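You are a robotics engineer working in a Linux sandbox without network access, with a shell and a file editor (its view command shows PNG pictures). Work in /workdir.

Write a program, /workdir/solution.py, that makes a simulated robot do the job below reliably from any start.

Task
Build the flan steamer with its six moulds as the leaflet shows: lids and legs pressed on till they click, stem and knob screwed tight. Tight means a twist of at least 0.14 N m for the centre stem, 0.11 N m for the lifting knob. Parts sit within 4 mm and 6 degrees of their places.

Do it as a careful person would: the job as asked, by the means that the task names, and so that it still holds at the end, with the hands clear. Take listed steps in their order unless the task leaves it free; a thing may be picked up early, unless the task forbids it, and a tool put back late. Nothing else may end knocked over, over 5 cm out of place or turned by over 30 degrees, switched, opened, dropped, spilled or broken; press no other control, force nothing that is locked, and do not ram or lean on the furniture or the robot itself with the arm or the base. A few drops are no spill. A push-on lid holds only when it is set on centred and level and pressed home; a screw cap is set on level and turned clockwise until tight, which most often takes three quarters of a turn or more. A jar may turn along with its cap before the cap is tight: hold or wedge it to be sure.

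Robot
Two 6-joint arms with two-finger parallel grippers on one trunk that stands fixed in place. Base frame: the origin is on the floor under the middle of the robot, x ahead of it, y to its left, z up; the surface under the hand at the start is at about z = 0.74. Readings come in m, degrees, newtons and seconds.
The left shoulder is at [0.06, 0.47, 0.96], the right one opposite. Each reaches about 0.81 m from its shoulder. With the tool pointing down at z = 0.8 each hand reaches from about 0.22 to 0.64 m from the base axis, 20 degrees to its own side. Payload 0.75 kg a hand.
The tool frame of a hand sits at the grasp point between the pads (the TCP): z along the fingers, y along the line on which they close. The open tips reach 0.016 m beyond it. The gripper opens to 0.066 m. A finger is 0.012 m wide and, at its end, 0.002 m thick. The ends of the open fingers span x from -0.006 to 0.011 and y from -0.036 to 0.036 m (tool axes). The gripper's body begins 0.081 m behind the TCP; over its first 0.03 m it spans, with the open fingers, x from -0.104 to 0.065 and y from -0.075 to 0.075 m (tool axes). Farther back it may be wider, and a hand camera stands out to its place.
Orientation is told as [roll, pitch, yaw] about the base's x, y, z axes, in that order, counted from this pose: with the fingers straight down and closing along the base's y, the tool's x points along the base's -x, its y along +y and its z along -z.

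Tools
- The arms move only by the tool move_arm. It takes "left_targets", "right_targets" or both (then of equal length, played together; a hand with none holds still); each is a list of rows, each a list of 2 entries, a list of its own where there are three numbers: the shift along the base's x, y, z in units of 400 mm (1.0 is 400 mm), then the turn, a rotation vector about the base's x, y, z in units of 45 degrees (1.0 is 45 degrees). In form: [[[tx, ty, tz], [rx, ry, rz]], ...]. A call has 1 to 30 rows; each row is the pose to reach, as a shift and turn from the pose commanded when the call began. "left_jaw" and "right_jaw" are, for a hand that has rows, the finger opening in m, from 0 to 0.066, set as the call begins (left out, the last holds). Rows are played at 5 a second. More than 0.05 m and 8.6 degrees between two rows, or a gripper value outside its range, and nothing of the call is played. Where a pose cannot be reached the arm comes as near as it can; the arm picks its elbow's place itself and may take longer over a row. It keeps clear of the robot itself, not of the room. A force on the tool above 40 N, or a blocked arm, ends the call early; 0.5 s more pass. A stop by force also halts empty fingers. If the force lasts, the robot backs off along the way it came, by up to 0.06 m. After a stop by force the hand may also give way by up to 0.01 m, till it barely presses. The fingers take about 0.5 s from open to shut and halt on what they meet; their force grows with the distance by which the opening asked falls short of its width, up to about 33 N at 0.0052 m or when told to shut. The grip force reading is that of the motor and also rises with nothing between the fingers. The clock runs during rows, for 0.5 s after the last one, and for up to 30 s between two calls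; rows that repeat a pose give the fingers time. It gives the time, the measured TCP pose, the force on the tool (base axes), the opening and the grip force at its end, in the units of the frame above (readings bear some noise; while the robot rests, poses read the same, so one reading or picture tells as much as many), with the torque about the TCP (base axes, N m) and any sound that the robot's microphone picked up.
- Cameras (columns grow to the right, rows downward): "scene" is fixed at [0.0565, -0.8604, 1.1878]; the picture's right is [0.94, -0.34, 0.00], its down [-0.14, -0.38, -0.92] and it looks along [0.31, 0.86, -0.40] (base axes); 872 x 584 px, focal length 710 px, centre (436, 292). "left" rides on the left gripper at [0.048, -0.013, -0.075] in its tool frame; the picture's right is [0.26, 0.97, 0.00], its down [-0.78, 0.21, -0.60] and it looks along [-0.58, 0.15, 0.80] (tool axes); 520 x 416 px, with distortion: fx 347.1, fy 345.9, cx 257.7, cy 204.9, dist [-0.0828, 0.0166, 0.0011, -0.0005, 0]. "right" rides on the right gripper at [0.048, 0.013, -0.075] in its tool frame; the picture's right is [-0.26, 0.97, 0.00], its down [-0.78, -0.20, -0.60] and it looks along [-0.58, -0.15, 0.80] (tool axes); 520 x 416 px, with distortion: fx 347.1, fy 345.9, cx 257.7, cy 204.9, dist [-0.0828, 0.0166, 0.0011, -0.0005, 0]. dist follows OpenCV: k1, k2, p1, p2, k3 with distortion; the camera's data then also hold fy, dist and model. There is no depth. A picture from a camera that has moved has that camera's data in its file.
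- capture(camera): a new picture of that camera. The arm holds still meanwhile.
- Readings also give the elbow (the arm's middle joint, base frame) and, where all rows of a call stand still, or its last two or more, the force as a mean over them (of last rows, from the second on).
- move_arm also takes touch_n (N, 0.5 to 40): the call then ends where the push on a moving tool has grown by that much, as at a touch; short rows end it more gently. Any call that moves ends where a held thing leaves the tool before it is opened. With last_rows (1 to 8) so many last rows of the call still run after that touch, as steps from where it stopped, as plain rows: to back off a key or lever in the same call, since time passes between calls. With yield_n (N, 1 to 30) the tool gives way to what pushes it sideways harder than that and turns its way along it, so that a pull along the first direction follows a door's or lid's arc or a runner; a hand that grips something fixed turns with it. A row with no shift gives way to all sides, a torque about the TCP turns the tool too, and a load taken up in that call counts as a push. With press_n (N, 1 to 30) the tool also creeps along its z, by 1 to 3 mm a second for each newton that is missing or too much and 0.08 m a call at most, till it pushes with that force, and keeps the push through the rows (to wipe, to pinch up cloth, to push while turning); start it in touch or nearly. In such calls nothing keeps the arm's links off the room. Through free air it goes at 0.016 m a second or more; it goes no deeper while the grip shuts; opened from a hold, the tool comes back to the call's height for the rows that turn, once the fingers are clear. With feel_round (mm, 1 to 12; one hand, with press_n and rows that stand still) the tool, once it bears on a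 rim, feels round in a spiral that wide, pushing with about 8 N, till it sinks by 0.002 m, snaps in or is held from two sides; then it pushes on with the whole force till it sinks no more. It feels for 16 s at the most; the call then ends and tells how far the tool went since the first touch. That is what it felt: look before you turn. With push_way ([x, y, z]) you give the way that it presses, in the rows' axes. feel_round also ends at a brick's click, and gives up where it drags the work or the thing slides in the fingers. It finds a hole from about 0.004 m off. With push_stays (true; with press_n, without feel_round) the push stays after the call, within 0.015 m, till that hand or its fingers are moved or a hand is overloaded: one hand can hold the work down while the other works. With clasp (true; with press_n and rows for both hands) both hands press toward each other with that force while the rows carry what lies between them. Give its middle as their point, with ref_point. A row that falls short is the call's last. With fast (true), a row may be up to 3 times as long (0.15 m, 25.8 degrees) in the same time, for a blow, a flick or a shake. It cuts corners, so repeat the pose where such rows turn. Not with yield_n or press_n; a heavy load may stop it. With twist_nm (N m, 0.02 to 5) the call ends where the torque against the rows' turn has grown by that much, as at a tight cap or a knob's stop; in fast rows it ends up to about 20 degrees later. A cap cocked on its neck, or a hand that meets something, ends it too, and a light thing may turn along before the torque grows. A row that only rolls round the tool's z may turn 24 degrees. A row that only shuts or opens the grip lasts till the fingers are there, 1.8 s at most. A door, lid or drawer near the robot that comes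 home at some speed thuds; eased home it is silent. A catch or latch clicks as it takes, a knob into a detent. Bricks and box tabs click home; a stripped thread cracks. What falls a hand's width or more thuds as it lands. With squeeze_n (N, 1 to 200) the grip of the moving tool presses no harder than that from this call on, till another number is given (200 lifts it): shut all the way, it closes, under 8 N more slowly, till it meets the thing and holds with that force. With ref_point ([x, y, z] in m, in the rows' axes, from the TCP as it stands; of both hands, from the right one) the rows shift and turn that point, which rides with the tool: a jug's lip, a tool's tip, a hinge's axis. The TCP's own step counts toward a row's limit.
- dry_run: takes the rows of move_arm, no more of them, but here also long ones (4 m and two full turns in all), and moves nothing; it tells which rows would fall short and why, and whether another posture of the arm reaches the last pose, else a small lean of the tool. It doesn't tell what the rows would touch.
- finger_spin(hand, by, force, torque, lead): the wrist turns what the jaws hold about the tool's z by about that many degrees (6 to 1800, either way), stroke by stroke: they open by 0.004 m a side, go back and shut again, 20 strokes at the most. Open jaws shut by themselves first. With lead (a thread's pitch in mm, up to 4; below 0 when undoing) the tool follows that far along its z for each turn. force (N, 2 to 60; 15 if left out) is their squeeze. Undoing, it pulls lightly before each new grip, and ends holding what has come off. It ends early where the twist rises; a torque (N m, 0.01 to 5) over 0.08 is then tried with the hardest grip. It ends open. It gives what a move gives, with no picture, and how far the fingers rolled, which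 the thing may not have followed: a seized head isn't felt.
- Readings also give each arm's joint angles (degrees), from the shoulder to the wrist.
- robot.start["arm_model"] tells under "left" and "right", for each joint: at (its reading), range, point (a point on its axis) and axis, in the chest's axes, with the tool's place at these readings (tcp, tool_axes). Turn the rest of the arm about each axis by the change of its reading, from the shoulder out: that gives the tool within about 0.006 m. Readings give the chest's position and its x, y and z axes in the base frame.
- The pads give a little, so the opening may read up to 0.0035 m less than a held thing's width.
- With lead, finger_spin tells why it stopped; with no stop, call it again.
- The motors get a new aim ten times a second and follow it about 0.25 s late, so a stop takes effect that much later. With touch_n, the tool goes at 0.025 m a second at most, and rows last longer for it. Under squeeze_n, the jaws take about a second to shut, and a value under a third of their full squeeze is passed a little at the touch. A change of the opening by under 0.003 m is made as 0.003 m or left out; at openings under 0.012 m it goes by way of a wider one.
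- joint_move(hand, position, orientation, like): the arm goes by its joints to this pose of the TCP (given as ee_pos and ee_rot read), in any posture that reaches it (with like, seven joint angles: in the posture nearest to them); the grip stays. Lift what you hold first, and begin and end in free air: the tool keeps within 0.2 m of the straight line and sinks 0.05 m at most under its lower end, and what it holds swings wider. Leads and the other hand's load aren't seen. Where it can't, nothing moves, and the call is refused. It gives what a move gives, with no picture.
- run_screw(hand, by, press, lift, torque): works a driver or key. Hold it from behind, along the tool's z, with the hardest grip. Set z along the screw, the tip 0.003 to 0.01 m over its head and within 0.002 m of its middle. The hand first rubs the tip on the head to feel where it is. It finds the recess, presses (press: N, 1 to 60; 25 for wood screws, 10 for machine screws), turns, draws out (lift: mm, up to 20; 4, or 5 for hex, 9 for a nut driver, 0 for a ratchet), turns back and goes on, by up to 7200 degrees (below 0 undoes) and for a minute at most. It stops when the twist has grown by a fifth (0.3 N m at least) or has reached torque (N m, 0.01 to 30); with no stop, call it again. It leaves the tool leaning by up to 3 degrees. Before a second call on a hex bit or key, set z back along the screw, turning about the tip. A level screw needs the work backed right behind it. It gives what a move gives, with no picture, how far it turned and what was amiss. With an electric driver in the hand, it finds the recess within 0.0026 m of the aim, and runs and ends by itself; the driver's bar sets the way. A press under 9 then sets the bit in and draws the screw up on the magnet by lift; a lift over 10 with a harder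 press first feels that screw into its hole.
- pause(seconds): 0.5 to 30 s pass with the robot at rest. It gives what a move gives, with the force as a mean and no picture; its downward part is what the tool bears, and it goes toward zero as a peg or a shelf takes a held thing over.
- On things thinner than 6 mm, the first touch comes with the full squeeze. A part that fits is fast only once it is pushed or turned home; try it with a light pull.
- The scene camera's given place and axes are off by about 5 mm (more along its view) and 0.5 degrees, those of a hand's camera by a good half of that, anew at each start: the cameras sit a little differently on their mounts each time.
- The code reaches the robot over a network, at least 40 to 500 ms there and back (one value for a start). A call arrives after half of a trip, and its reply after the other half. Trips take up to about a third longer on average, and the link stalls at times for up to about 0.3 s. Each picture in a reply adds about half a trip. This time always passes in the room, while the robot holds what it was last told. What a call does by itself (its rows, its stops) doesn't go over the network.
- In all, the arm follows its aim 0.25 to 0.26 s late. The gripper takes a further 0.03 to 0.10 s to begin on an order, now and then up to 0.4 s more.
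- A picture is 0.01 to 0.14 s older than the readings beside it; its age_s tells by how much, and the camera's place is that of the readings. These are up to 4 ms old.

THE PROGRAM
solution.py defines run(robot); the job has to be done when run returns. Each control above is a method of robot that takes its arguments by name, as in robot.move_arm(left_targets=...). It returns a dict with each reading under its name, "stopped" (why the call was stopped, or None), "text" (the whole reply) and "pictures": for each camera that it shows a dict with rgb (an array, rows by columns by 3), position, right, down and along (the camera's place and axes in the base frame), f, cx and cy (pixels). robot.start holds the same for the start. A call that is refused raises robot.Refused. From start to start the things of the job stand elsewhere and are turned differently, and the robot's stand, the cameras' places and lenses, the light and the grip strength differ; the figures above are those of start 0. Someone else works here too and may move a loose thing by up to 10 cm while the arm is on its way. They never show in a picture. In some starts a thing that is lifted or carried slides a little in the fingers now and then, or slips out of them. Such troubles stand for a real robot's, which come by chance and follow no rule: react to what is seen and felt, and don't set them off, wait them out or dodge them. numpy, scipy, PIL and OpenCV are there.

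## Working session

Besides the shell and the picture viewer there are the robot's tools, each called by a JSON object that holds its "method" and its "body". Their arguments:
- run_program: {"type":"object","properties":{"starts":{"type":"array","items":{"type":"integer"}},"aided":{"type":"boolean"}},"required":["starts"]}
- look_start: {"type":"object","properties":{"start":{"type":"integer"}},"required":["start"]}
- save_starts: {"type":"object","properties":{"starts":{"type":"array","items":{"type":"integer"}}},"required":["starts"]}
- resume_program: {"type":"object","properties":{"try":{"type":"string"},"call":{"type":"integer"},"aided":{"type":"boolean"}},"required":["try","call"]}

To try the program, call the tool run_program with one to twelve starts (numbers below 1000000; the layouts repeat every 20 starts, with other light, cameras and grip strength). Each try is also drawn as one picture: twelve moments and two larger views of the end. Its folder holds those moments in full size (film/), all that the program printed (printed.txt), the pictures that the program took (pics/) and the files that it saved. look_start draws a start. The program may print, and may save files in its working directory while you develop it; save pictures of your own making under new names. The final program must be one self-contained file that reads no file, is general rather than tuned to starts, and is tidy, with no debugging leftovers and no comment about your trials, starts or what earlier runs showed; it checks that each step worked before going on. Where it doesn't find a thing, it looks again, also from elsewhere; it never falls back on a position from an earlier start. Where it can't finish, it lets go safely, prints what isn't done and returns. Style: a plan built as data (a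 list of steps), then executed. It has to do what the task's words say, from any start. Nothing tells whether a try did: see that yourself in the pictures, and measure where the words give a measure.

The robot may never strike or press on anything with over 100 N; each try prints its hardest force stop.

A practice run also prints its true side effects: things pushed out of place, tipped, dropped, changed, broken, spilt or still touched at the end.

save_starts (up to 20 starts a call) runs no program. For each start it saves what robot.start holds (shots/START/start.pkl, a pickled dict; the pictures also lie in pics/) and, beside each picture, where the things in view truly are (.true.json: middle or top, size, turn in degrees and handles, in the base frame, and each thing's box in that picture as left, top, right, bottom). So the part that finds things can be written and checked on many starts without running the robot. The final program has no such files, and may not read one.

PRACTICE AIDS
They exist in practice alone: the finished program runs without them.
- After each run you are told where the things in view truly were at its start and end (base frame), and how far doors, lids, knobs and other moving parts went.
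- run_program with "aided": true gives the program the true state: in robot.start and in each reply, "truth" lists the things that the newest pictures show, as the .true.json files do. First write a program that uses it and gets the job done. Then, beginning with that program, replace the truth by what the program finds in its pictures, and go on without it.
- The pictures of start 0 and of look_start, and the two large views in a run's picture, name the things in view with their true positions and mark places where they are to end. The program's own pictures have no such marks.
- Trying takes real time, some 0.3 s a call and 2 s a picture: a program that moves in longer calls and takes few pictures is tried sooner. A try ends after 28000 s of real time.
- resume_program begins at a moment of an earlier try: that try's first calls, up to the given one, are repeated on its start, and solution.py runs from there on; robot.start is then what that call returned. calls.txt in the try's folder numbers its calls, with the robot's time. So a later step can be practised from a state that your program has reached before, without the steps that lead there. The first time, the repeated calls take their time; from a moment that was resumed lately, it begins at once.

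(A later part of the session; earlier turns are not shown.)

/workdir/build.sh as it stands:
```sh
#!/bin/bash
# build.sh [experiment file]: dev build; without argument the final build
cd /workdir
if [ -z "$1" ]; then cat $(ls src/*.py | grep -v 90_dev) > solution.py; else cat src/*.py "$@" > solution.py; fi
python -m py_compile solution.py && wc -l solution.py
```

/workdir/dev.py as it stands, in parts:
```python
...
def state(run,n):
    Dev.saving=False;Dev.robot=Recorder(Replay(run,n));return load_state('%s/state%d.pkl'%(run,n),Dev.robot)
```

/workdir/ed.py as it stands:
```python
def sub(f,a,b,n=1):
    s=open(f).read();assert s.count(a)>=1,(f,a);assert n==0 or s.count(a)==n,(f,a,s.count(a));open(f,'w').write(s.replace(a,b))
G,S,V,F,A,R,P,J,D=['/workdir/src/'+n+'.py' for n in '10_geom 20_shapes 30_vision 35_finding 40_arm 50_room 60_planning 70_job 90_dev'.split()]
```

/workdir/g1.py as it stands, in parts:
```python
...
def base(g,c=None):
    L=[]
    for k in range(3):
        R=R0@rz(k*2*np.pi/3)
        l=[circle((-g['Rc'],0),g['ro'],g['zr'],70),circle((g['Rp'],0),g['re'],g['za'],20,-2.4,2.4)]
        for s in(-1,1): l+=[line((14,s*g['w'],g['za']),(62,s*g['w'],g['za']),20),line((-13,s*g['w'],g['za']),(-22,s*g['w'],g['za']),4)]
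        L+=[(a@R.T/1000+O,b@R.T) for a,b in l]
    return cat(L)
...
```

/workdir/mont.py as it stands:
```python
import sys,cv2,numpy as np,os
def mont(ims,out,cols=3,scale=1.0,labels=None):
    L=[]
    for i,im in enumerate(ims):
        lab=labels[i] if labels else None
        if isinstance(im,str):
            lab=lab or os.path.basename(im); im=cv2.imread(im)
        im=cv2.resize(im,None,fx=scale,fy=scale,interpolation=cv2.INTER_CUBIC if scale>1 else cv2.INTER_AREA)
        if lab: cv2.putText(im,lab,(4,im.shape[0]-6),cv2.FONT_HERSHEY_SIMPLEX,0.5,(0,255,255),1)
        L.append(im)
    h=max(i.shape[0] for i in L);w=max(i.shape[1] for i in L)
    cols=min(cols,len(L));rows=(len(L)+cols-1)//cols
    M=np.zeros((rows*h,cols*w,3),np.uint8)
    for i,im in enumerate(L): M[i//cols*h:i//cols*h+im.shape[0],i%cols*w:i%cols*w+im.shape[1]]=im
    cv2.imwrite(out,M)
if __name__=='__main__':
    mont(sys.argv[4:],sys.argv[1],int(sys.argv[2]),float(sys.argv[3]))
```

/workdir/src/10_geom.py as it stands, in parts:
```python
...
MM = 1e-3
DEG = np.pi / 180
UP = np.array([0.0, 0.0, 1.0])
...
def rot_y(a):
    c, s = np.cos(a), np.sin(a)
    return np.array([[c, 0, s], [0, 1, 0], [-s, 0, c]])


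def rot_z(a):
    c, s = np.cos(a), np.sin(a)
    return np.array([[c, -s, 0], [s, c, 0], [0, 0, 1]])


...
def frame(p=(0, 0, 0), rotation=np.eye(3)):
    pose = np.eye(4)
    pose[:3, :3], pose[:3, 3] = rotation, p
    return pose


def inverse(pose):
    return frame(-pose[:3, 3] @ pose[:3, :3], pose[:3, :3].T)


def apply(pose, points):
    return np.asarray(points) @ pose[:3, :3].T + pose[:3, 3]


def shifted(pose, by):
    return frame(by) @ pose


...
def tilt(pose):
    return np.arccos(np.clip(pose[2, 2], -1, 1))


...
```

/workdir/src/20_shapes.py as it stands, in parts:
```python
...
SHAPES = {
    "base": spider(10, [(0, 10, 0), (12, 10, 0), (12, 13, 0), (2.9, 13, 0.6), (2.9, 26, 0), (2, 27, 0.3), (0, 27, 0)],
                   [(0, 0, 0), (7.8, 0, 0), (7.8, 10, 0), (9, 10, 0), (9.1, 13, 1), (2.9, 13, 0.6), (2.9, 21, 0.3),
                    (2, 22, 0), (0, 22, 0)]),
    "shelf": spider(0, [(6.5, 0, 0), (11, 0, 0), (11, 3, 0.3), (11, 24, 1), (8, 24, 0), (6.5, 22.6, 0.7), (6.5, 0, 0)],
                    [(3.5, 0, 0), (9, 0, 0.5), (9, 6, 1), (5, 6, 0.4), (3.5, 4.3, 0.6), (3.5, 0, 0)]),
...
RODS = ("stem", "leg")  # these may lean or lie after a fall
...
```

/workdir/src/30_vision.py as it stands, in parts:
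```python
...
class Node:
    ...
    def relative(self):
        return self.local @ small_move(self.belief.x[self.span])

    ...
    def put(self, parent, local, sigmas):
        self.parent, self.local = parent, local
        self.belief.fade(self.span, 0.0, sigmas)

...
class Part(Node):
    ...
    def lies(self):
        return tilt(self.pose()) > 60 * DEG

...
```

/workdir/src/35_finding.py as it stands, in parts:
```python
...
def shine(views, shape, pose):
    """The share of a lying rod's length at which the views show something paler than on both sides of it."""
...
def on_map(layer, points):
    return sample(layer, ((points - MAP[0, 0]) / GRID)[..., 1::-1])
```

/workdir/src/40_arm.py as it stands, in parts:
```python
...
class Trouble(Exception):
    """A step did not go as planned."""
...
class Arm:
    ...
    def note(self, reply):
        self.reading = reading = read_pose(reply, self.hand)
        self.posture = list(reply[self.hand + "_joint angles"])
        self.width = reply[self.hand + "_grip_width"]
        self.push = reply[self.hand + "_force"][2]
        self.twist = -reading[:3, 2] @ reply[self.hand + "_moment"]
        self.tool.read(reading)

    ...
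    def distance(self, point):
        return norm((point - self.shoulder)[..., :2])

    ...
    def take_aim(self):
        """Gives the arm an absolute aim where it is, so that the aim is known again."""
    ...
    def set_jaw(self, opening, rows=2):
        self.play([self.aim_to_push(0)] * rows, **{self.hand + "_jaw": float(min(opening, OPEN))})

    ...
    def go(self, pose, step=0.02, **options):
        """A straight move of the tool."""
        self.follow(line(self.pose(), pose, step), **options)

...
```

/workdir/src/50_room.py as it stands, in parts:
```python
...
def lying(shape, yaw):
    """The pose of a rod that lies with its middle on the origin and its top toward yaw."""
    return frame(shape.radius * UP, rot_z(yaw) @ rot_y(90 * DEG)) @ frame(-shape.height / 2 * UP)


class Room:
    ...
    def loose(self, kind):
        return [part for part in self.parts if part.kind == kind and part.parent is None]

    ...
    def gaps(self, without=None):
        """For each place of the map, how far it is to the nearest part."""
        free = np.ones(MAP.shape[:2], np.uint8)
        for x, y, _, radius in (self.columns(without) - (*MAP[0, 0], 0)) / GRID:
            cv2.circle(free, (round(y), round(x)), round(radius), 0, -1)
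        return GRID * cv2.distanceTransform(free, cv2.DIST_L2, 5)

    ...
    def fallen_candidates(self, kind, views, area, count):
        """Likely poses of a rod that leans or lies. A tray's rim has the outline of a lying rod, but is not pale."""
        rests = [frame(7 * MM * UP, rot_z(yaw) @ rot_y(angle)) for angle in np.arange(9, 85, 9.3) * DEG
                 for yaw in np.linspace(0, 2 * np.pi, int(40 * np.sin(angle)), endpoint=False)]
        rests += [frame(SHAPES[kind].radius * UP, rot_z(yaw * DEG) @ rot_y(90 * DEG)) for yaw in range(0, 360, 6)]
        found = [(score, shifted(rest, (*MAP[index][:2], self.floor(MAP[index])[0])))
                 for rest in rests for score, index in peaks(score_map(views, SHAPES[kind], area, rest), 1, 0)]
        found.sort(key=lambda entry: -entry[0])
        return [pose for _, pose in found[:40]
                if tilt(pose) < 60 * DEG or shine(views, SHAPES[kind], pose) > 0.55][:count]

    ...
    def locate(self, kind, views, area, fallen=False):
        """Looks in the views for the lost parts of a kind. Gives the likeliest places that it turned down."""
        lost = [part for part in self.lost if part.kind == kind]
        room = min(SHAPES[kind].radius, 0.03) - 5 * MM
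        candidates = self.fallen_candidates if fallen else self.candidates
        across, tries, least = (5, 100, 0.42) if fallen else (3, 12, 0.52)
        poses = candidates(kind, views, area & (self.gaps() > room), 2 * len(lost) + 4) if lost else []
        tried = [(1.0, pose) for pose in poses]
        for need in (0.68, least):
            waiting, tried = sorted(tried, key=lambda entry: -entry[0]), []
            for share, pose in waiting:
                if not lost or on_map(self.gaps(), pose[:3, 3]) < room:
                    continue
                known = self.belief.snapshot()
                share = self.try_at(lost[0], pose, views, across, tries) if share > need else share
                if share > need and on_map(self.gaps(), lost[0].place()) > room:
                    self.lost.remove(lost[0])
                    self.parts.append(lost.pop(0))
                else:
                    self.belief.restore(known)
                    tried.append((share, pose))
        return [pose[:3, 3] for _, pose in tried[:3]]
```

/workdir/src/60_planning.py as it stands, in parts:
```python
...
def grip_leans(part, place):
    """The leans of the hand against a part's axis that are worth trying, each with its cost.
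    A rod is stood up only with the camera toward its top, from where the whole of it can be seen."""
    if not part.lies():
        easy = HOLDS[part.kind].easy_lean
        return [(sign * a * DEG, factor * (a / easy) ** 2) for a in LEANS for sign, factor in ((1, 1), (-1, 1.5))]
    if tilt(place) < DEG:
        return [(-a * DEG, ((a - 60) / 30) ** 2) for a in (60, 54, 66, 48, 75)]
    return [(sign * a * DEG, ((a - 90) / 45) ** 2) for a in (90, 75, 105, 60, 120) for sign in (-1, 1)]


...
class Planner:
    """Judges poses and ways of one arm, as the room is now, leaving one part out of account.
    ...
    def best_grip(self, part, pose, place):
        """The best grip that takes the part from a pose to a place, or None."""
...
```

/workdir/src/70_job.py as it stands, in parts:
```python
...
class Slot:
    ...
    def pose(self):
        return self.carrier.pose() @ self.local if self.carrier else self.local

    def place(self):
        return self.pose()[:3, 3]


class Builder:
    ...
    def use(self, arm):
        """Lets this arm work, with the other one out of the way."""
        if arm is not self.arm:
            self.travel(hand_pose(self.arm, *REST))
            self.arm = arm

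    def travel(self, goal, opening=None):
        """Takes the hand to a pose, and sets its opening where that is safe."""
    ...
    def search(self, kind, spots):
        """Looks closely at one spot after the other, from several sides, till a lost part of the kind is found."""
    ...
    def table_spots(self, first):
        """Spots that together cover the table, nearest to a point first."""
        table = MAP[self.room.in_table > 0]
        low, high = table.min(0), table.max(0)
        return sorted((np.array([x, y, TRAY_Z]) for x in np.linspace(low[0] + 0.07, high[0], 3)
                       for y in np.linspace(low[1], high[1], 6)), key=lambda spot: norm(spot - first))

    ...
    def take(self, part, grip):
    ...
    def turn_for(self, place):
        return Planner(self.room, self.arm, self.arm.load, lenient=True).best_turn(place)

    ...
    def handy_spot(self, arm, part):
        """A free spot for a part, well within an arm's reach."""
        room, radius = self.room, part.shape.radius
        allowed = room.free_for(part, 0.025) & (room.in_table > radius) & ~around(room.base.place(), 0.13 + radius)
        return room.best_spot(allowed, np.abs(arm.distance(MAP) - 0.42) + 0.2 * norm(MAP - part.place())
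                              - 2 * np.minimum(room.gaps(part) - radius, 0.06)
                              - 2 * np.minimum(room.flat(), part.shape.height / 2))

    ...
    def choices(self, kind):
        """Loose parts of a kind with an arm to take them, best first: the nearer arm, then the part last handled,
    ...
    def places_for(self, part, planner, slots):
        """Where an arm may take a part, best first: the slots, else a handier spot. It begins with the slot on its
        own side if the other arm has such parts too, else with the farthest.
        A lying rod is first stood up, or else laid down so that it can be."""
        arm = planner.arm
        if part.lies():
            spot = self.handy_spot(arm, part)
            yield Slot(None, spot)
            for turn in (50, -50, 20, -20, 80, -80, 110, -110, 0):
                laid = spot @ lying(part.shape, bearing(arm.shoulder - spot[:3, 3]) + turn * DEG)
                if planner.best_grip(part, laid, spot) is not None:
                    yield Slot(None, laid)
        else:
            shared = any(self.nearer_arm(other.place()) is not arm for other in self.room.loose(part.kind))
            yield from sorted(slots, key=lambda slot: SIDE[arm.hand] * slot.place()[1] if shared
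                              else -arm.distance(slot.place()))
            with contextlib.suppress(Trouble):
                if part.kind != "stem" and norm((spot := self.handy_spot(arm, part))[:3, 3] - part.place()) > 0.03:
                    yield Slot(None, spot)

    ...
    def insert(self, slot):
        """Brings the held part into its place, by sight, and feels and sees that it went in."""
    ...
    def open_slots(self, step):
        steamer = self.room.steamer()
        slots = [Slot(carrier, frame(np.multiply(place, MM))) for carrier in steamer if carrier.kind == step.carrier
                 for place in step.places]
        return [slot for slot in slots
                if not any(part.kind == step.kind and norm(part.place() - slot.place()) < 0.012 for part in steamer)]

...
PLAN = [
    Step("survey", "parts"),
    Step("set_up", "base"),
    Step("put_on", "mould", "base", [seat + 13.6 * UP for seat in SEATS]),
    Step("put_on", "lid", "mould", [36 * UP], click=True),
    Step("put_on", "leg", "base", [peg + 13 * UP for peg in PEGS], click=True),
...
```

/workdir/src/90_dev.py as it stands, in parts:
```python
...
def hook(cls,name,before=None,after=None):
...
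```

```bash
cd /workdir; for r in 040_start109 053_start131 034_start98 031_start58 029_start29 029_start38 034_start64; do echo == $r; grep -n -B6 -A3 "slipped out" runs/$r/log.txt | cut -c1-190 | grep -v "sight\|settled" | head -9; done
```

```text
== 040_start109
365- 469  914s   closed 51.3
366- 470  916s  insert [322.   22.4 826. ] yaw -15 lean 36
367-  #471 move_arm STOP stopped in row 6 (left hand): the held thing left the tool; the commanded pose is now the measured one stopped in row 6 (left hand): the held thing left the tool; th
368:put_on mould: a part slipped out
369- 474  923s SEARCH mould [714.2 219.3 894.4]
370- 477  928s take mould left [729.3 211.4 739.9] yaw -15 lean 42 
== 053_start131
225- 295  525s   closed 21.0
226- 296  526s  insert [310.4 -22.6 820.6] yaw 45 lean 0
227-  #297 move_arm STOP stopped in row 5 (right hand): the held thing left the tool; the commanded pose is now the measured one stopped in row 5 (right hand): the held thing left the tool; 
228:put_on shelf: a part slipped out
229- 300  532s SEARCH shelf [ 488.7 -249.8  844.3]
230- 303  536s take shelf right [ 487.3 -252.6  744. ] yaw 46 lean 0 
== 034_start98
231- 337  549s take shelf right [ 591.1 -144.9  744. ] yaw 46 lean 12
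235- 343  558s   closed 21.0
236-  #347 move_arm STOP stopped in row 5 (right hand): the held thing left the tool; the commanded pose is now the measured one stopped in row 5 (right hand): the held thing left the tool; 
237:put_on shelf: a part slipped out
238- 350  577s SEARCH shelf [ 540.  -182.6  777.1]
239- 353  581s take shelf right [ 535.3 -183.5  744. ] yaw 61 lean 12
== 031_start58
515- 686 1565s   closed 22.4
516- 687 1567s  insert [405.4  42.4 754. ] yaw 30 lean 20
517-  #688 move_arm STOP stopped in row 6 (right hand): the held thing left the tool; the commanded pose is now the measured one stopped in row 6 (right hand): the held thing left the tool; 
518:put_on stem: a part slipped out
519- 691 1574s SEARCH stem [ 459.9 -250.3  813.3]
520- 694 1579s take stem right [ 442.  -295.8  743.9] yaw 30 lean 20
== 029_start29
190- 264  538s take shelf right [ 486.3 -254.2  744. ] yaw 45 lean 0
194- 271  551s   closed 21.1
195-  #272 move_arm STOP stopped in row 5 (right hand): the held thing left the tool; the commanded pose is now the measured one stopped in row 5 (right hand): the held thing left the tool; 
196:put_on shelf: a part slipped out
197- 275  557s SEARCH shelf [ 489.1 -252.8  774.7]
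198- 278  562s take shelf right [ 485.7 -255.2  744. ] yaw 45 lean 0
== 029_start38
224- 314  677s   closed 21.1
225- 318  694s  insert [402.8  42.9 821.5] yaw 46 lean 13
226-  #319 move_arm STOP stopped in row 1 (right hand): the held thing left the tool; the commanded pose is now the measured one stopped in row 1 (right hand): the held thing left the tool; 
227:put_on shelf: a part slipped out
228- 322  701s SEARCH shelf [ 540.1 -185.   778.2]
229- 325  706s take shelf right [ 535.9 -185.9  744. ] yaw 61 lean 12
== 034_start64
256- 339  570s   closed 22.2
257- 340  571s  insert [357.3 -21.9 753.8] yaw 15 lean -0
258-  #341 move_arm STOP stopped in row 4 (right hand): the held thing left the tool; the commanded pose is now the measured one stopped in row 4 (right hand): the held thing left the tool; 
259:put_on stem: a part slipped out
260- 344  577s SEARCH stem [ 476.2 -348.4  807.8]
261- 351  591s SEARCH stem [ 514. -410.  744.]
262-Stopped: no stem was found. Not done: put_on stem, tighten stem, put_on mould, put_on lid, put_on knob, tighten knob
```

```bash
cd /workdir; grep -h "=====\|END" runs/053_start124/log.txt runs/053_start130/log.txt | cut -c1-60 | paste - - - - | cut -c1-200; sed -n '/===== tighten knob/,/===== inspect/p' runs/053_start124/log.txt | grep -v sight | cut -c1-120 | head -70
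```

```text
   0    0s ===== survey parts cpu 0	  38   64s ===== set_up base cpu 79	  57  132s ===== put_on mould cpu 81	 114  212s ===== put_on lid cpu 85
 196  347s ===== put_on leg cpu 89	 301  502s ===== put_on shelf cpu 94	 328  545s ===== put_on stem cpu 97	 359  600s ===== tighten stem cpu 104
 418  711s ===== put_on mould cpu 107	 490  825s ===== put_on lid cpu 117	 570  964s ===== put_on knob cpu 128	 590  998s ===== tighten knob cpu 130
 656 1138s ===== inspect steamer cpu 134	 665 1169s END cpu 141	   0    0s ===== survey parts cpu 0	  38   71s ===== set_up base cpu 72
  54  132s ===== put_on mould cpu 73	 115  230s ===== put_on lid cpu 77	 186  365s ===== put_on leg cpu 81	 278  516s ===== put_on shelf cpu 86
 297  550s ===== put_on stem cpu 89	 322  601s ===== tighten stem cpu 92	 376  714s ===== put_on mould cpu 95	 441  827s ===== put_on lid cpu 105
 512  958s ===== put_on knob cpu 112	 531  997s ===== tighten knob cpu 115	 603 1153s ===== inspect steamer cpu 119	 611 1183s END cpu 126
 590  998s ===== tighten knob cpu 130
 593 1006s    roll 0 q6 -131 twist -0.01 push 3 z 979.8
 595 1010s   settled [-0.3  0.2 -1. ] q [  56   38   56    2   85 -130]
 596 1011s   closed 38.4
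 597 1012s    bear 9 push 16.9 [354.3 -28.  934.6]
 598 1020s    roll 290 q6 159 twist 0.04 push 12 z 933.6
 602 1027s    roll -315 q6 -155 twist 0.02 push -0 z 933.9
 603 1028s   settled [ 0.1  0.  -1. ] q [  56   38   56    2   85 -156]
 604 1030s   closed 38.4
 605 1031s    bear 9 push 17.8 [355.5 -28.2 933. ]
 606 1038s    roll 316 q6 159 twist 0.09 push 13 z 932.1
 610 1044s    roll -315 q6 -155 twist -0.05 push -3 z 933.0
 611 1046s   settled [ 0.4 -0.4 -1. ] q [  56   38   57    2   84 -155]
 612 1047s   closed 38.4
 613 1048s    bear 9 push 18.0 [355.2 -28.5 932.2]
 614 1056s    roll 315 q6 159 twist 0.03 push 14 z 931.4
 618 1063s    roll -315 q6 -155 twist 0.02 push 1 z 932.5
 619 1064s   settled [-0.2  0.  -0. ] q [  56   38   57    2   84 -155]
 620 1065s   closed 38.4
 621 1067s    bear 9 push 18.2 [355.1 -28.4 932.8]
 622 1073s    roll 315 q6 159 twist 0.09 push 13 z 931.8
 626 1081s    roll -315 q6 -156 twist -0.01 push -0 z 933.4
 627 1082s   settled [0.5 0.3 0.8] q [  56   39   56    2   85 -156]
 628 1083s   closed 38.4
 629 1085s    bear 9 push 11.4 [355.8 -27.9 932.7]
 630 1091s    roll 316 q6 159 twist 0.04 push 9 z 931.9
 634 1098s    roll -315 q6 -155 twist -0.00 push -0 z 932.8
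 636 1100s   settled [-0.1 -0.5 -1. ] q [  56   38   57    2   84 -156]
 637 1102s   closed 38.4
 638 1103s    bear 9 push 11.7 [355.3 -28.4 930.1]
 639 1110s    roll 316 q6 159 twist 0.06 push 12 z 929.3
 643 1116s    roll -315 q6 -155 twist 0.02 push 0 z 930.5
 643 1116s   settled [-0.2 -0.3  0.2] q [  56   38   57    2   84 -155]
 644 1118s   closed 38.4
 645 1119s    bear 9 push 17.6 [355.1 -28.8 930.3]
  #646 move_arm STOP stopped in row 28 (right hand): the torque grew by the amount asked; the commanded pose is now the 
 647 1126s    roll 315 q6 131 twist -0.08 push 5 z 929.6
 648 1127s    bear 9 push 17.4 [355.7 -29.  929.4]
 649 1128s    roll 2 q6 132 twist 0.23 push 20 z 929.4
 650 1130s    roll 2 q6 134 twist 0.20 push 18 z 929.4
 651 1131s    roll 2 q6 136 twist 0.22 push 18 z 929.4
 652 1132s    roll 2 q6 138 twist 0.23 push 10 z 929.4
 653 1133s    roll 2 q6 139 twist 0.31 push 18 z 929.4
 656 1138s ===== inspect steamer cpu 134
```

```bash
cd /workdir
grep -n "RODS\|lying(\|lies()" src/*.py | cut -c1-170; ls runs/053_start124/*.pkl runs/053_start130/*.pkl| xargs -n1 basename | tr '\n' ' '; sed -n '/===== put_on mould/,/===== put_on lid/p' runs/053_start124/log.txt | grep "take\|insert" | head -6
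```

```text
src/20_shapes.py:112:RODS = ("stem", "leg")  # these may lean or lie after a fall
src/50_room.py:12:def lying(shape, yaw):
src/50_room.py:123:        along, tip = (self.floor(pose[:3, 3])[1], 0.1) if tilt(pose) < DEG else (1, 1) if part.lies() else (3, 4)
src/60_planning.py:49:    if not part.lies():
src/60_planning.py:134:        hold = hold._replace(depth=hold.width / 5) if part.lies() else hold
src/70_job.py:160:                need = 0.4 if part.lies() else 0.5
src/70_job.py:188:                    if kind in RODS and kind in room.last_seen and len(views) == max(2, len(poses)):
src/70_job.py:243:        if part.lies():
src/70_job.py:292:        rest = lying(part.shape, bearing(part.pose()[:, 2])) if part.lies() else np.eye(4)
src/70_job.py:317:        if part.lies():
src/70_job.py:321:                laid = spot @ lying(part.shape, bearing(arm.shoulder - spot[:3, 3]) + turn * DEG)
src/90_dev.py:87:hook(Builder,'take',lambda b,part,grip:say('take',part.kind,b.arm.hand,mm(part.place()),grip_text(part,grip),'LIES %.0f tilt %.0f grip %.0f'%(bearing(par
maps.pkl rec.pkl state114.pkl state144.pkl state167.pkl state196.pkl state224.pkl state260.pkl state301.pkl state328.pkl state359.pkl state38.pkl state418.pkl state449.pkl state469.pkl state490.pkl state516.pkl state547.pkl state57.pkl state570.pkl state590.pkl state656.pkl state77.pkl state96.pkl maps.pkl rec.pkl state115.pkl state138.pkl state162.pkl state186.pkl state206.pkl state243.pkl state278.pkl state297.pkl state322.pkl state376.pkl state38.pkl state398.pkl state417.pkl state441.pkl state467.pkl state488.pkl state512.pkl state531.pkl state54.pkl state603.pkl state76.pkl state95.pkl   57  132s take mould left [367.5 372.9 744. ] yaw -15 lean 16 
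  64  144s  insert [389.5 -63.3 753.4] yaw -15 lean 16
  77  161s take mould left [502.8 371.4 743.8] yaw -15 lean 0 
  83  172s  insert [389.  27. 753.] yaw -15 lean -0
  96  188s take mould left [473.2 181.4 744. ] yaw -30 lean 0 
 102  197s  insert [310.8 -16.9 753. ] yaw -30 lean 0
```

```bash
cd /workdir; python - <<'E'
from ed import *
sub(S,'''RODS = ("stem", "leg")  # these may lean or lie after a fall
''','''RODS = ("stem", "leg")  # after a fall these may lean on their pins
# The parts that may topple, each with the cone on which it then lies: its radius at the foot and its slope.
FLANKS = {"stem": (11.8 * MM, 0), "leg": (7 * MM, 0), "mould": (21.2 * MM, 9.5 * DEG)}
''')
sub(R,'''def lying(shape, yaw):
    """The pose of a rod that lies with its middle on the origin and its top toward yaw."""
    return frame(shape.radius * UP, rot_z(yaw) @ rot_y(90 * DEG)) @ frame(-shape.height / 2 * UP)
''','''def lying(kind, yaw, behind=0.5):
    """The pose of a part that lies with its top toward yaw and this share of its length behind the origin."""
    radius, slope = FLANKS[kind]
    foot = rot_z(yaw) @ (-behind * SHAPES[kind].height, 0, radius * np.cos(slope))
    return frame(foot, rot_z(yaw) @ rot_y(90 * DEG - slope))
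''')
sub(R,'''        """Likely poses of a rod that leans or lies. A tray's rim has the outline of a lying rod, but is not pale."""
        rests = [frame(7 * MM * UP, rot_z(yaw) @ rot_y(angle)) for angle in np.arange(9, 85, 9.3) * DEG
                 for yaw in np.linspace(0, 2 * np.pi, int(40 * np.sin(angle)), endpoint=False)]
        rests += [frame(SHAPES[kind].radius * UP, rot_z(yaw * DEG) @ rot_y(90 * DEG)) for yaw in range(0, 360, 6)]
''','''        """Likely poses of a part that leans or lies. A tray's rim has the outline of a lying rod, but is not pale."""
        rests = [frame(7 * MM * UP, rot_z(yaw) @ rot_y(angle)) for angle in np.arange(9, 85, 9.3) * DEG
                 for yaw in np.linspace(0, 2 * np.pi, int(40 * np.sin(angle)), endpoint=False) if kind in RODS]
        rests += [lying(kind, yaw * DEG, 0) for yaw in range(0, 360, 6)]
''')
sub(R,"if tilt(pose) < 60 * DEG or shine(","if kind not in RODS or tilt(pose) < 60 * DEG or shine(")
sub(R,"room = min(SHAPES[kind].radius, 0.03) - 5 * MM","room = 2 * MM if fallen else min(SHAPES[kind].radius, 0.03) - 5 * MM")
sub(J,"if kind in RODS and kind in room.last_seen","if kind in FLANKS and kind in room.last_seen")
sub(J,"lying(part.shape,","lying(part.kind,",2)
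sub(J,"A lying rod is first stood up","A lying part is first stood up")
sub(P,"A rod is stood up only","A lying part is stood up only")
sub(P,"(60, 54, 66, 48, 75)]","(60, 54, 66, 48, 75, 42)]")
E
cat > ex/dropm.py <<'E'
# ---- experiment: let a mould fall on its side now and then
class X: kind='mould'; ways=[]
_fetch=Builder.fetch
def fetch(b,kind,slots):
    if kind==X.kind and X.ways and not any(p.lies() for p in b.room.loose(kind)) and not any(p.kind==kind for p in b.room.lost):
        yaw,up,where=X.ways.pop(0)
        part,arm=b.choices(kind)[0]
        planner=Planner(b.room,arm,part,True);grip=None
        spot=b.handy_spot(arm,part) if where is None else frame(part.place())
        for more in (0,30,-30,60,-60,90,-90,120,-120,150,-150,180):
            laid=shifted(spot@lying(kind,(yaw+more)*DEG),up*MM*UP)
            if (grip:=planner.best_grip(part,part.pose(),laid)) is not None: break
        say('DROP toward',yaw+more,up,mm(spot[:3,3]))
        b.use(arm);b.take(part,grip)
        b.travel(laid@b.turn_for(laid)@inverse(part.relative()))
        arm.set_jaw(.066,6);arm.go(shifted(arm.pose(),.05*UP),free=False);arm.set_jaw(0)
        raise Trouble('a part slipped out')
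    return _fetch(b,kind,slots)
Builder.fetch=fetch
E
cat > ex/r.py <<'E'
Dev.resume='/workdir/runs/053_start124/state57.pkl'; Dev.stop_after=2; Dev.limit=3000
X.ways=[(180,15,None),(90,25,0),(0,15,None)]
E
./build.sh ex/dropm.py ex/r.py; head -3 runs/053_start124/calls.txt; wc -l runs/053_start124/calls.txt
```

```text
2088 solution.py
1 0.8 s joint_move
2 3.9 s move_arm
3 4.0 s capture
665 runs/053_start124/calls.txt
```

{"method": "resume_program", "body": {"try": "053_start124", "call": 57}}

```text
start 124: the program ran to its end; ended at 493 s after 181 calls; force stops 0; side effects: none; picture: runs/060_start124/film.png
truly, at the start (base frame, m): steamer base middle [0.492, 0.008, 0.753], turned -90.0 degrees; pudding mould middle [0.753, 0.375, 0.761], turned -146.0 degrees; pudding mould middle [0.575, 0.295, 0.765], turned -90.0 degrees; pudding mould middle [0.592, 0.198, 0.765], turned -180.0 degrees; pudding mould middle [0.499, 0.376, 0.765], turned 94.0 degrees; pudding mould middle [0.364, 0.377, 0.765], turned 178.0 degrees; pudding mould middle [0.472, 0.186, 0.765], turned 110.0 degrees; steamer shelf middle [0.54, -0.205, 0.756], turned -90.0 degrees; mould lid middle [0.342, 0.473, 0.751], turned -62.0 degrees; mould lid middle [0.429, 0.291, 0.755], turned 76.0 degrees; mould lid middle [0.373, 0.203, 0.755], turned -90.0 degrees; mould lid middle [0.373, -0.163, 0.755], turned -90.0 degrees; mould lid middle [0.373, -0.255, 0.755], turned -90.0 degrees; mould lid middle [0.405, -0.356, 0.755], turned -142.0 degrees; shelf leg middle [0.595, -0.323, 0.782], turned -90.0 degrees; shelf leg middle [0.56, -0.367, 0.782], turned -90.0 degrees
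truly, at the end (base frame, m): steamer base middle [0.363, -0.015, 0.753], turned -90.0 degrees; pudding mould middle [0.753, 0.375, 0.761], turned -146.0 degrees; pudding mould middle [0.575, 0.295, 0.765], turned -90.0 degrees; pudding mould middle [0.592, 0.198, 0.765], turned -180.0 degrees; pudding mould middle [0.39, 0.03, 0.774], turned 16.0 degrees; pudding mould middle [0.389, -0.06, 0.774], turned 50.0 degrees; pudding mould middle [0.311, -0.016, 0.774], turned 79.0 degrees; steamer shelf middle [0.54, -0.205, 0.756], turned -90.0 degrees; mould lid middle [0.342, 0.473, 0.751], turned -62.0 degrees; mould lid middle [0.429, 0.291, 0.755], turned 75.0 degrees; mould lid middle [0.373, 0.203, 0.755], turned -90.0 degrees; mould lid middle [0.373, -0.163, 0.755], turned -90.0 degrees; mould lid middle [0.373, -0.255, 0.755], turned -90.0 degrees; mould lid middle [0.405, -0.356, 0.755], turned -142.0 degrees; shelf leg middle [0.595, -0.323, 0.782], turned -90.0 degrees; shelf leg middle [0.56, -0.367, 0.782], turned -90.0 degrees
put_on mould: a part slipped out
put_on mould: a part slipped out
put_on mould: a part slipped out
Traceback (most recent call last):
<run_path>.Trouble: dev stop
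```

```bash
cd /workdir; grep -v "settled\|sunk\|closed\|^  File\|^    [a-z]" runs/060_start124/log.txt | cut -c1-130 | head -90
```

```text
  57    0s ===== put_on mould cpu 1
  57    0s DROP toward 180 15 [404. 382. 744.]
  57    0s take mould left [367.5 372.9 744. ] yaw 105 lean 54 
  60  140s    sight mould 1 s3.0 0.88 [369.4 373.  743.8]
  60  140s    sight lid 1 s3.0 0.74 [348.5 468.9 740. ]
  62  143s    sight mould 1 s0.7 0.67 [369.8 373.1 743.9]
put_on mould: a part slipped out
  72  166s SEARCH mould [423.4 381.7 828.5]
  80  187s take mould left [420.7 379.7 764.6] yaw -0 lean -8 LIES 180 tilt 82 grip 90
  82  211s    sight mould 1 s3.0 0.66 [420.8 380.  765.1]
  82  211s    sight mould 1 s3.0 0.96 [502.5 371.  744. ]
  82  211s    sight lid 1 s3.0 0.85 [346.6 469.6 740.1]
  84  213s    sight mould 1 s0.7 0.61 [420.6 379.9 765.5]
  86  217s  set_down [421.  396.3 764.9] tilt 80
  88  220s    sight mould 1 s0.1 0.65 [-35.6  -0.4   5.6]
  93  226s    sight mould 1 s3.0 0.63 [427.3 386.5 763.3]
  93  226s take mould left [427.3 386.5 763.3] yaw 34 lean 33 LIES -146 tilt 81 grip 48
  95  231s    sight mould 1 s3.0 0.69 [426.9 386.9 763.6]
  97  233s    sight mould 1 s0.7 0.82 [426.3 387.  764.1]
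 100  238s  set_down [404. 384. 744.] tilt 0
 102  245s    sight mould 1 s0.1 0.89 [-26.3  -0.1  32. ]
 107  251s    sight mould 1 s3.0 0.96 [405.2 382.5 744.1]
 107  251s take mould left [405.2 382.5 744.1] yaw -15 lean 16 
 109  257s    sight mould 1 s3.0 0.96 [404.5 382.4 744. ]
 109  257s    sight mould 1 s3.0 0.96 [501.7 371.9 743.7]
 111  259s    sight mould 1 s0.7 0.80 [404.7 382.8 744.1]
 113  263s  insert [389.7 -62.8 753.4] yaw -15 lean 15
 116  269s    sight mould 1 s0.1 0.83 [12.7 -0.1 43.1]
 116  269s    sight base 1 s2.0 0.83 [363.9 -17.8 739.7]
 118  270s    sight mould 1 s0.1 0.82 [12.7 -0.1 43.1]
 118  270s    sight base 1 s2.0 0.83 [364.1 -17.9 739.7]
 121  274s    sight mould 1 s0.1 0.81 [12.7 -0.1 43.1]
 121  274s    sight base 1 s2.0 0.85 [363.9 -17.7 739.7]
 122  276s   in [ 0.6 -1.5 -0.3] tilt 0.1 push 1.8
 126  280s    sight base 1 s2.0 0.84 [363.6 -17.8 739.8]
 126  280s    sight mould 1 s0.0 0.84 [ 25.7 -45.4  13.1]
 126  280s   seated [-0.4 -0.  -0.5]
 126  280s DROP toward 90 25 [501.7 371.9 743.7]
 126  280s take mould left [501.7 371.9 743.7] yaw -15 lean -4 
 128  285s    sight mould 1 s3.0 0.99 [502.1 371.  743.9]
 130  288s    sight mould 1 s0.7 0.88 [502.1 371.3 744.1]
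put_on mould: a part slipped out
 142  309s SEARCH mould [498.8 350.2 837.3]
 145  316s DROP toward 0 15 [474. 396. 744.]
 145  316s take mould left [498.2 340.3 744.1] yaw -135 lean 36 
 147  323s    sight mould 1 s3.0 0.91 [500.1 341.8 744.1]
 147  323s    sight lid 1 s3.0 0.75 [433.9 288.4 744.3]
 149  326s    sight mould 1 s0.7 0.82 [500.3 341.8 744. ]
put_on mould: a part slipped out
 159  346s SEARCH mould [456.1 396.9 831.3]
 166  361s take mould left [468.  388.6 764.3] yaw -10 lean 8 LIES -10 tilt 82 grip 90
 168  379s    sight mould 1 s3.0 0.96 [467.2 388.9 764.5]
 170  381s    sight mould 1 s0.7 0.89 [466.8 389.1 764.9]
 172  384s  set_down [490.1 411.5 764.9] tilt 80
 174  390s    sight mould 1 s0.1 0.85 [41.1 -0.3  6.8]
 179  397s    sight mould 1 s3.0 0.93 [491.4 412.7 764.6]
 179  397s    sight lid 1 s3.0 0.82 [432.5 288.3 744.5]
 179  397s take mould left [491.6 413.1 764.4] yaw 40 lean 33 LIES -140 tilt 81 grip 48
 182  408s    sight mould 1 s3.0 0.62 [491.3 412.6 764.2]
 184  410s    sight mould 1 s0.7 0.81 [490.7 412.5 764.4]
 187  415s  set_down [474. 400. 744.] tilt 0
 189  420s    sight mould 1 s0.1 0.88 [-26.6  -0.5  31.9]
 194  427s    sight mould 1 s3.0 0.98 [476.6 401.8 744.3]
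 194  427s take mould left [476.6 401.8 744.3] yaw -15 lean -0 
 196  432s    sight mould 1 s3.0 0.98 [474.7 401.6 744.4]
 198  434s    sight mould 1 s0.7 0.89 [474.5 401.8 744.4]
 201  438s  insert [389.4  27.1 753.2] yaw -15 lean -0
 204  444s    sight mould 1 s0.1 0.89 [ 2.8 -0.  43.8]
 204  444s    sight base 2 s2.0 0.86 [363.5 -18.  739.5]
 206  446s    sight mould 1 s0.1 0.84 [ 2.8 -0.  43.8]
 206  446s    sight base 2 s2.0 0.89 [363.2 -17.6 739.4]
 210  451s    sight mould 1 s0.1 0.89 [ 2.8 -0.  43.8]
 210  451s    sight base 2 s2.0 0.88 [363.5 -17.7 739.4]
 211  452s   in [ 0.5 -0.9  0.3] tilt 0.2 push 1.5
 215  458s    sight base 2 s2.0 0.82 [363.3 -18.  739.3]
 215  458s    sight mould 1 s0.0 0.90 [26.3 44.7 13.4]
 215  458s   seated [-0.1  0.4 -0.2]
 215  458s take mould left [473.1 181.5 744. ] yaw -30 lean 0 
 217  461s    sight mould 1 s3.0 0.97 [473.3 181.8 744. ]
 217  461s    sight mould 1 s3.0 0.96 [593.4 192.6 743.9]
 219  464s    sight mould 1 s0.7 0.87 [473.7 182.1 744.1]
 224  471s  insert [311.3 -17.6 752.9] yaw -30 lean 0
 227  475s    sight mould 1 s0.1 0.86 [ 2.2  0.1 42.6]
 227  475s    sight base 3 s2.0 0.89 [363.5 -18.  739.3]
 229  477s    sight mould 1 s0.1 0.84 [ 2.1  0.1 42.6]
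 229  477s    sight base 3 s2.0 0.89 [363.6 -17.6 739.3]
 232  481s    sight mould 1 s0.1 0.86 [ 2.1  0.1 42.6]
 232  481s    sight base 3 s2.0 0.89 [363.5 -17.5 739.5]
 233  483s   in [-0.5  0.1 -0.6] tilt 0.1 push 0.7
 237  487s    sight base 3 s2.0 0.87 [363.5 -17.8 739.3]
```

```bash
cd /workdir; cat > ex/phantom.py <<'E'
# ---- experiment: search for a mould that does not exist
_ls=load_state
def _try(r,room,part,pose,views,*a):
    if tilt(pose)>1: X.best.append((round(r,2),tuple((part.place()[:2]/MM).round().astype(int))))
    else: X.up.append(round(r,2))
hook(Room,'try_at',after=_try)
def load_state(path,robot):
    b=_ls(path,robot);b.arm.note(robot.start);b.arm.take_aim();room=b.room
    for spot in b.table_spots(room.base.place())[::2]:
        ph=Part(b.belief,'mould',np.eye(4),np.zeros(6));room.lost.insert(0,ph);room.last_seen['mould']=spot
        X.best=[];X.up=[]
        try: b.search('mould',[spot])
        except Trouble as t: say('trouble',t)
        say('PHANTOM',ph in room.parts,'upright',max(X.up,default=0),'lying',sorted(X.best)[::-1][:2])
        (room.parts if ph in room.parts else room.lost).remove(ph)
    return b
E
cat > ex/r.py <<'E'
Dev.resume='/workdir/runs/053_start130/state54.pkl'; Dev.stop_after=2; Dev.limit=3000
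X.ways=[(90,15,0),(-90,15,0),(45,40,0),(200,10,0),(130,15,None)]
E
./build.sh ex/dropm.py ex/phantom.py ex/r.py
```

```text
2104 solution.py
```

{"method": "resume_program", "body": {"try": "053_start130", "call": 54}}

```text
start 130: the program ran to its end; ended at 832 s after 217 calls; force stops 0; side effects: none; picture: runs/061_start130/film.png
truly, at the start (base frame, m): steamer base middle [0.432, -0.038, 0.753], turned -114.0 degrees; pudding mould middle [0.589, 0.33, 0.761], turned 114.0 degrees; pudding mould middle [0.473, 0.275, 0.765], turned -145.0 degrees; pudding mould middle [0.475, 0.126, 0.765], turned -165.0 degrees; pudding mould middle [0.398, 0.426, 0.761], turned -121.0 degrees; pudding mould middle [0.376, 0.275, 0.765], turned -157.0 degrees; pudding mould middle [0.356, 0.146, 0.765], turned 134.0 degrees; steamer shelf middle [0.439, -0.255, 0.756], turned -90.0 degrees; mould lid middle [0.265, 0.266, 0.755], turned -121.0 degrees; mould lid middle [0.296, 0.425, 0.751], turned -166.0 degrees; mould lid middle [0.273, 0.153, 0.755], turned -90.0 degrees; mould lid middle [0.273, -0.213, 0.755], turned -90.0 degrees; mould lid middle [0.273, -0.305, 0.755], turned -90.0 degrees; mould lid middle [0.288, -0.481, 0.751], turned -95.0 degrees; shelf leg middle [0.495, -0.373, 0.782], turned -90.0 degrees; shelf leg middle [0.46, -0.417, 0.782], turned -90.0 degrees
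truly, at the end (base frame, m): steamer base middle [0.304, -0.015, 0.753], turned -89.0 degrees; pudding mould middle [0.589, 0.33, 0.761], turned 114.0 degrees; pudding mould middle [0.33, 0.03, 0.774], turned -174.0 degrees; pudding mould middle [0.475, 0.126, 0.765], turned -165.0 degrees; pudding mould middle [0.331, -0.06, 0.774], turned -114.0 degrees; pudding mould middle [0.253, -0.015, 0.774], turned -161.0 degrees; pudding mould middle [0.381, 0.171, 0.765], turned -149.0 degrees; steamer shelf middle [0.439, -0.255, 0.756], turned -90.0 degrees; mould lid middle [0.265, 0.266, 0.755], turned -121.0 degrees; mould lid middle [0.296, 0.425, 0.751], turned -166.0 degrees; mould lid middle [0.273, 0.153, 0.755], turned -90.0 degrees; mould lid middle [0.273, -0.213, 0.755], turned -90.0 degrees; mould lid middle [0.273, -0.305, 0.755], turned -90.0 degrees; mould lid middle [0.288, -0.481, 0.751], turned -95.0 degrees; shelf leg middle [0.495, -0.373, 0.782], turned -90.0 degrees; shelf leg middle [0.46, -0.417, 0.782], turned -90.0 degrees
put_on mould: a part slipped out
put_on mould: a part slipped out
put_on mould: a part slipped out
Traceback (most recent call last):
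<run_path>.Trouble: dev stop
```

```bash
cd /workdir; grep  "PHANTOM\|trouble\|DROP\|take\|set_down\|slipped\|seated\|put_on" runs/061_start130/log.txt | sed 's/np.int64//g;s/np.float64//g'| cut -c1-150 | head -60
```

```text
  62  155s PHANTOM False upright 0.24 lying [((0.36), ((323), (154))), ((0.36), ((316), (148)))]
  68  187s PHANTOM False upright 0.21 lying [((0.41), ((451), (109))), ((0.39), ((451), (109)))]
  74  218s PHANTOM False upright 0.27 lying [((0.43), ((335), (165))), ((0.43), ((335), (165)))]
  82  253s PHANTOM False upright 0.43 lying [((0.29), ((502), (-210))), ((0.28), ((496), (-210)))]
  88  289s PHANTOM False upright 0.21 lying [((0.35), ((171), (-337))), ((0.31), ((170), (-282)))]
  95  332s PHANTOM False upright 0.25 lying [((0.37), ((570), (309))), ((0.36), ((571), (306)))]
 101  368s PHANTOM False upright 0.27 lying [((0.54), ((371), (416))), ((0.54), ((371), (416)))]
 108  407s PHANTOM False upright 0.23 lying [((0.39), ((256), (-355))), ((0.38), ((256), (-356)))]
 115  446s PHANTOM False upright 0.17 lying [((0.45), ((568), (343))), ((0.45), ((568), (343)))]
 115  446s ===== put_on mould cpu 184
 115  446s DROP toward 90 15 [397.1 423.  740.1]
 115  446s take mould left [397.1 423.  740.1] yaw -0 lean -12 
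put_on mould: a part slipped out
 134  512s take mould left [393.1 417.9 760.4] yaw -88 lean 34 LIES 92 tilt 82 grip 48
 141  542s  set_down [460. 350. 744.] tilt 0
 149  558s take mould left [463.9 350.8 744.4] yaw -30 lean 8 
 173  597s   seated [-0.   0.2 -0.6]
 173  597s DROP toward -90 15 [375.3 272.  743.9]
 173  597s take mould left [375.3 272.  743.9] yaw -15 lean -36 
put_on mould: a part slipped out
 192  642s take mould left [395.8 279.4 764.9] yaw 96 lean 34 LIES -84 tilt 82 grip 48
 200  677s  set_down [370. 248. 744.] tilt 0
 207  690s take mould left [372.  247.8 744.1] yaw -30 lean -0 
 227  723s   seated [-0.5 -0.  -0.4]
 227  723s DROP toward 45 40 [354.6 143.9 744. ]
 227  723s take mould left [354.6 143.9 744. ] yaw -45 lean -16 
put_on mould: a part slipped out
 246  767s take mould left [471.9 272.3 744. ] yaw -30 lean 0 
 270  826s   seated [ 0.4 -0.2 -0.4]
 270  826s ===== put_on lid cpu 260
```

```bash
cd /workdir; sed -n '/DROP toward 45/,/insert/p' runs/061_start130/log.txt | cut -c1-150 | head -30; ls runs/061_start130/pics | tail -22 | tr '\n' ' '
```

```text
 227  723s DROP toward 45 40 [354.6 143.9 744. ]
 227  723s take mould left [354.6 143.9 744. ] yaw -45 lean -16 
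 229  727s    sight mould 1 s3.0 0.99 [354.4 144.6 743.9]
 229  727s    sight mould 1 s3.0 0.94 [473.2 125.  744. ]
 231  729s    sight mould 1 s0.7 0.84 [354.5 144.6 743.8]
 231  729s   settled [ 0.3 -0.2  0.7] q [-48  43  81   1  73  -1]
 232  732s   closed 52.8
put_on mould: a part slipped out
 239  748s SEARCH mould [340.7 131.5 850.9]
 246  767s take mould left [471.9 272.3 744. ] yaw -30 lean 0 
 248  794s    sight mould 1 s3.0 0.98 [471.9 273.5 744. ]
 250  797s    sight mould 1 s0.7 0.85 [471.8 273.6 744. ]
 250  797s   settled [ 0.1  0.8 -0.3] q [-26  35  93   2  51   5]
 251  799s   closed 52.2
 252  801s  insert [327.8  29.1 752.8] yaw -30 lean 0
267_left.json 267_left.png 269_left.json 269_left.png 281_left.json 281_left.png 283_left.json 283_left.png 285_left.json 285_left.png 288_left.json 288_left.png 290_left.json 290_left.png 295_left.json 295_left.png 297_left.json 297_left.png 305_left.json 305_left.png 310_left.json 310_left.png 
```

```bash
cd /workdir; ls runs/061_start130/pics | grep png | sort -n | tail -12 | tr '\n' ' '; python mont.py tmp/a.png 3 0.9 $(ls runs/061_start130/pics/*.png | sort -t/ -k4 -n | tail -9 | head -3)
```

```text
265_left.png 267_left.png 269_left.png 281_left.png 283_left.png 285_left.png 288_left.png 290_left.png 295_left.png 297_left.png 305_left.png 310_left.png 
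```

View /workdir/tmp/a.png

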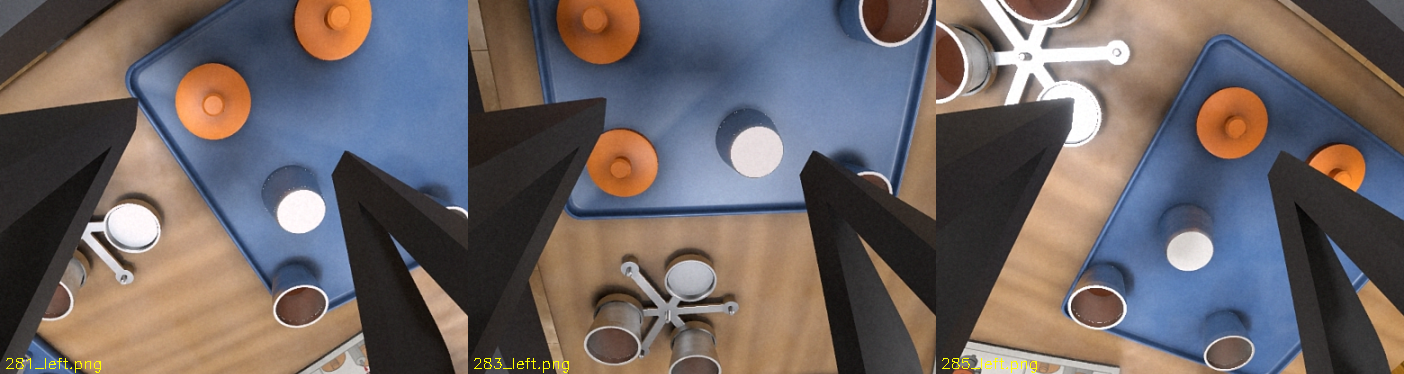

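```bash
cd /workdir; python - <<'E'
from ed import *
sub(R,'''def lying(kind, yaw, behind=0.5):
    """The pose of a part that lies with its top toward yaw and this share of its length behind the origin."""
    radius, slope = FLANKS[kind]
    foot = rot_z(yaw) @ (-behind * SHAPES[kind].height, 0, radius * np.cos(slope))
    return frame(foot, rot_z(yaw) @ rot_y(90 * DEG - slope))
''','''def lying(kind, yaw, behind=None):
    """The pose of a part that lies with its top toward yaw and its foot behind the origin, or else centred on it."""
    radius, slope = FLANKS[kind]
    foot = rot_z(yaw) @ (-(behind or SHAPES[kind].height / 2), 0, radius * np.cos(slope))
    return frame(foot, rot_z(yaw) @ rot_y(90 * DEG - slope))
''')
sub(R,"lying(kind, yaw * DEG, 0)","lying(kind, yaw * DEG, SHAPES[kind].radius)")
sub(R,"room = 2 * MM if fallen else min(SHAPES[kind].radius, 0.03) - 5 * MM","room, core = min(SHAPES[kind].radius, 0.03) - 5 * MM, SHAPES[kind].radius * UP")
sub(R,"across, tries, least = (5, 100, 0.42) if fallen else (3, 12, 0.52)","across, tries, least = (5, 100, 0.42 if kind in RODS else 0.5) if fallen else (3, 12, 0.52)")
sub(R,"on_map(self.gaps(), pose[:3, 3]) < room","on_map(self.gaps(), apply(pose, core)) < room")
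sub(R,"on_map(self.gaps(), lost[0].place()) > room","on_map(self.gaps(), apply(lost[0].pose(), core)) > room")
E
sed -n '/def locate/,$p' src/50_room.py | head -24; ls runs/053_start1*/state[4-7]?.pkl | tr '\n' ' '
```

```text
    def locate(self, kind, views, area, fallen=False):
        """Looks in the views for the lost parts of a kind. Gives the likeliest places that it turned down."""
        lost = [part for part in self.lost if part.kind == kind]
        room, core = min(SHAPES[kind].radius, 0.03) - 5 * MM, SHAPES[kind].radius * UP
        candidates = self.fallen_candidates if fallen else self.candidates
        across, tries, least = (5, 100, 0.42 if kind in RODS else 0.5) if fallen else (3, 12, 0.52)
        poses = candidates(kind, views, area & (self.gaps() > room), 2 * len(lost) + 4) if lost else []
        tried = [(1.0, pose) for pose in poses]
        for need in (0.68, least):
            waiting, tried = sorted(tried, key=lambda entry: -entry[0]), []
            for share, pose in waiting:
                if not lost or on_map(self.gaps(), apply(pose, core)) < room:
                    continue
                known = self.belief.snapshot()
                share = self.try_at(lost[0], pose, views, across, tries) if share > need else share
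                if share > need and on_map(self.gaps(), apply(lost[0].pose(), core)) > room:
                    self.lost.remove(lost[0])
                    self.parts.append(lost.pop(0))
                else:
                    self.belief.restore(known)
                    tried.append((share, pose))
        return [pose[:3, 3] for _, pose in tried[:3]]
runs/053_start118/state62.pkl runs/053_start118/state78.pkl runs/053_start119/state55.pkl runs/053_start119/state75.pkl runs/053_start124/state57.pkl runs/053_start124/state77.pkl runs/053_start125/state55.pkl runs/053_start125/state77.pkl runs/053_start126/state59.pkl runs/053_start127/state60.pkl runs/053_start128/state58.pkl runs/053_start129/state56.pkl runs/053_start130/state54.pkl runs/053_start130/state76.pkl runs/053_start131/state56.pkl runs/053_start132/state53.pkl runs/053_start132/state74.pkl runs/053_start133/state46.pkl runs/053_start133/state62.pkl 
```

```bash
cd /workdir; cat > u4.py <<'E'
from dev import *
run,n=sys.argv[1],int(sys.argv[2])
b=state(run,n);Dev.robot=None;room=b.room
step=PLAN[2];slots=b.open_slots(step)
rng=np.random.default_rng(1)
for part in room.loose('mould'):
    home=part.pose();row=[]
    for yaw in range(0,360,45):
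        p=home[:3,3]+(*rng.normal(0,.012,2),0)
        part.put(None,frame(p)@lying('mould',yaw*DEG),np.zeros(6))
        res='-'
        for lenient in (False,True):
            for arm in b.arms[::-1]:
                if res!='-' or arm.distance(p)>.8: continue
                pl=Planner(room,arm,part,lenient)
                try:
                    for place in b.places_for(part,pl,slots):
                        if pl.best_grip(part,part.pose(),place.pose()) is not None:
                            res='U' if tilt(place.pose())<.1 else 'L';res=res.lower() if lenient else res;break
                except Trouble: res='T'
        row.append(res)
    part.put(None,home,np.zeros(6));print(mm(home[:2,3]),' '.join(row),flush=True)
E
time python u4.py runs/053_start118 62 & python u4.py runs/053_start128 58 > tmp/o.txt; wait; cat tmp/o.txt
```

```text
[505.7 351.1] L U U U L U U U
[517.9 247. ] L U U U U U U -
[605.1 259.8] - - - - - - - -
[587.7 454. ] L L U U U L U L
[486.5 467.8] L U U U L U U U
[778.1 371.6] - - - - u - - -
[512.3 358.9] L U U U U U U U
[449.9 228.4] U U U U U U U L
[604.3 250.4] L L U U U U L L
[661.6 335.9] L L - U U U - L
[597.5 427.2] L L U U U U U L
[429.  518.3] L L U U L U U U
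real	0m50.872s
user	0m49.044s
sys	0m1.119s
```

```bash
cd /workdir; cat > ex/r.py <<'E'
Dev.resume='/workdir/runs/053_start128/state58.pkl'; Dev.stop_after=2; Dev.limit=3000
X.ways=[(90,8,0),(-120,8,0),(20,8,0)]
E
./build.sh ex/dropm.py ex/r.py
```

```text
2088 solution.py
```

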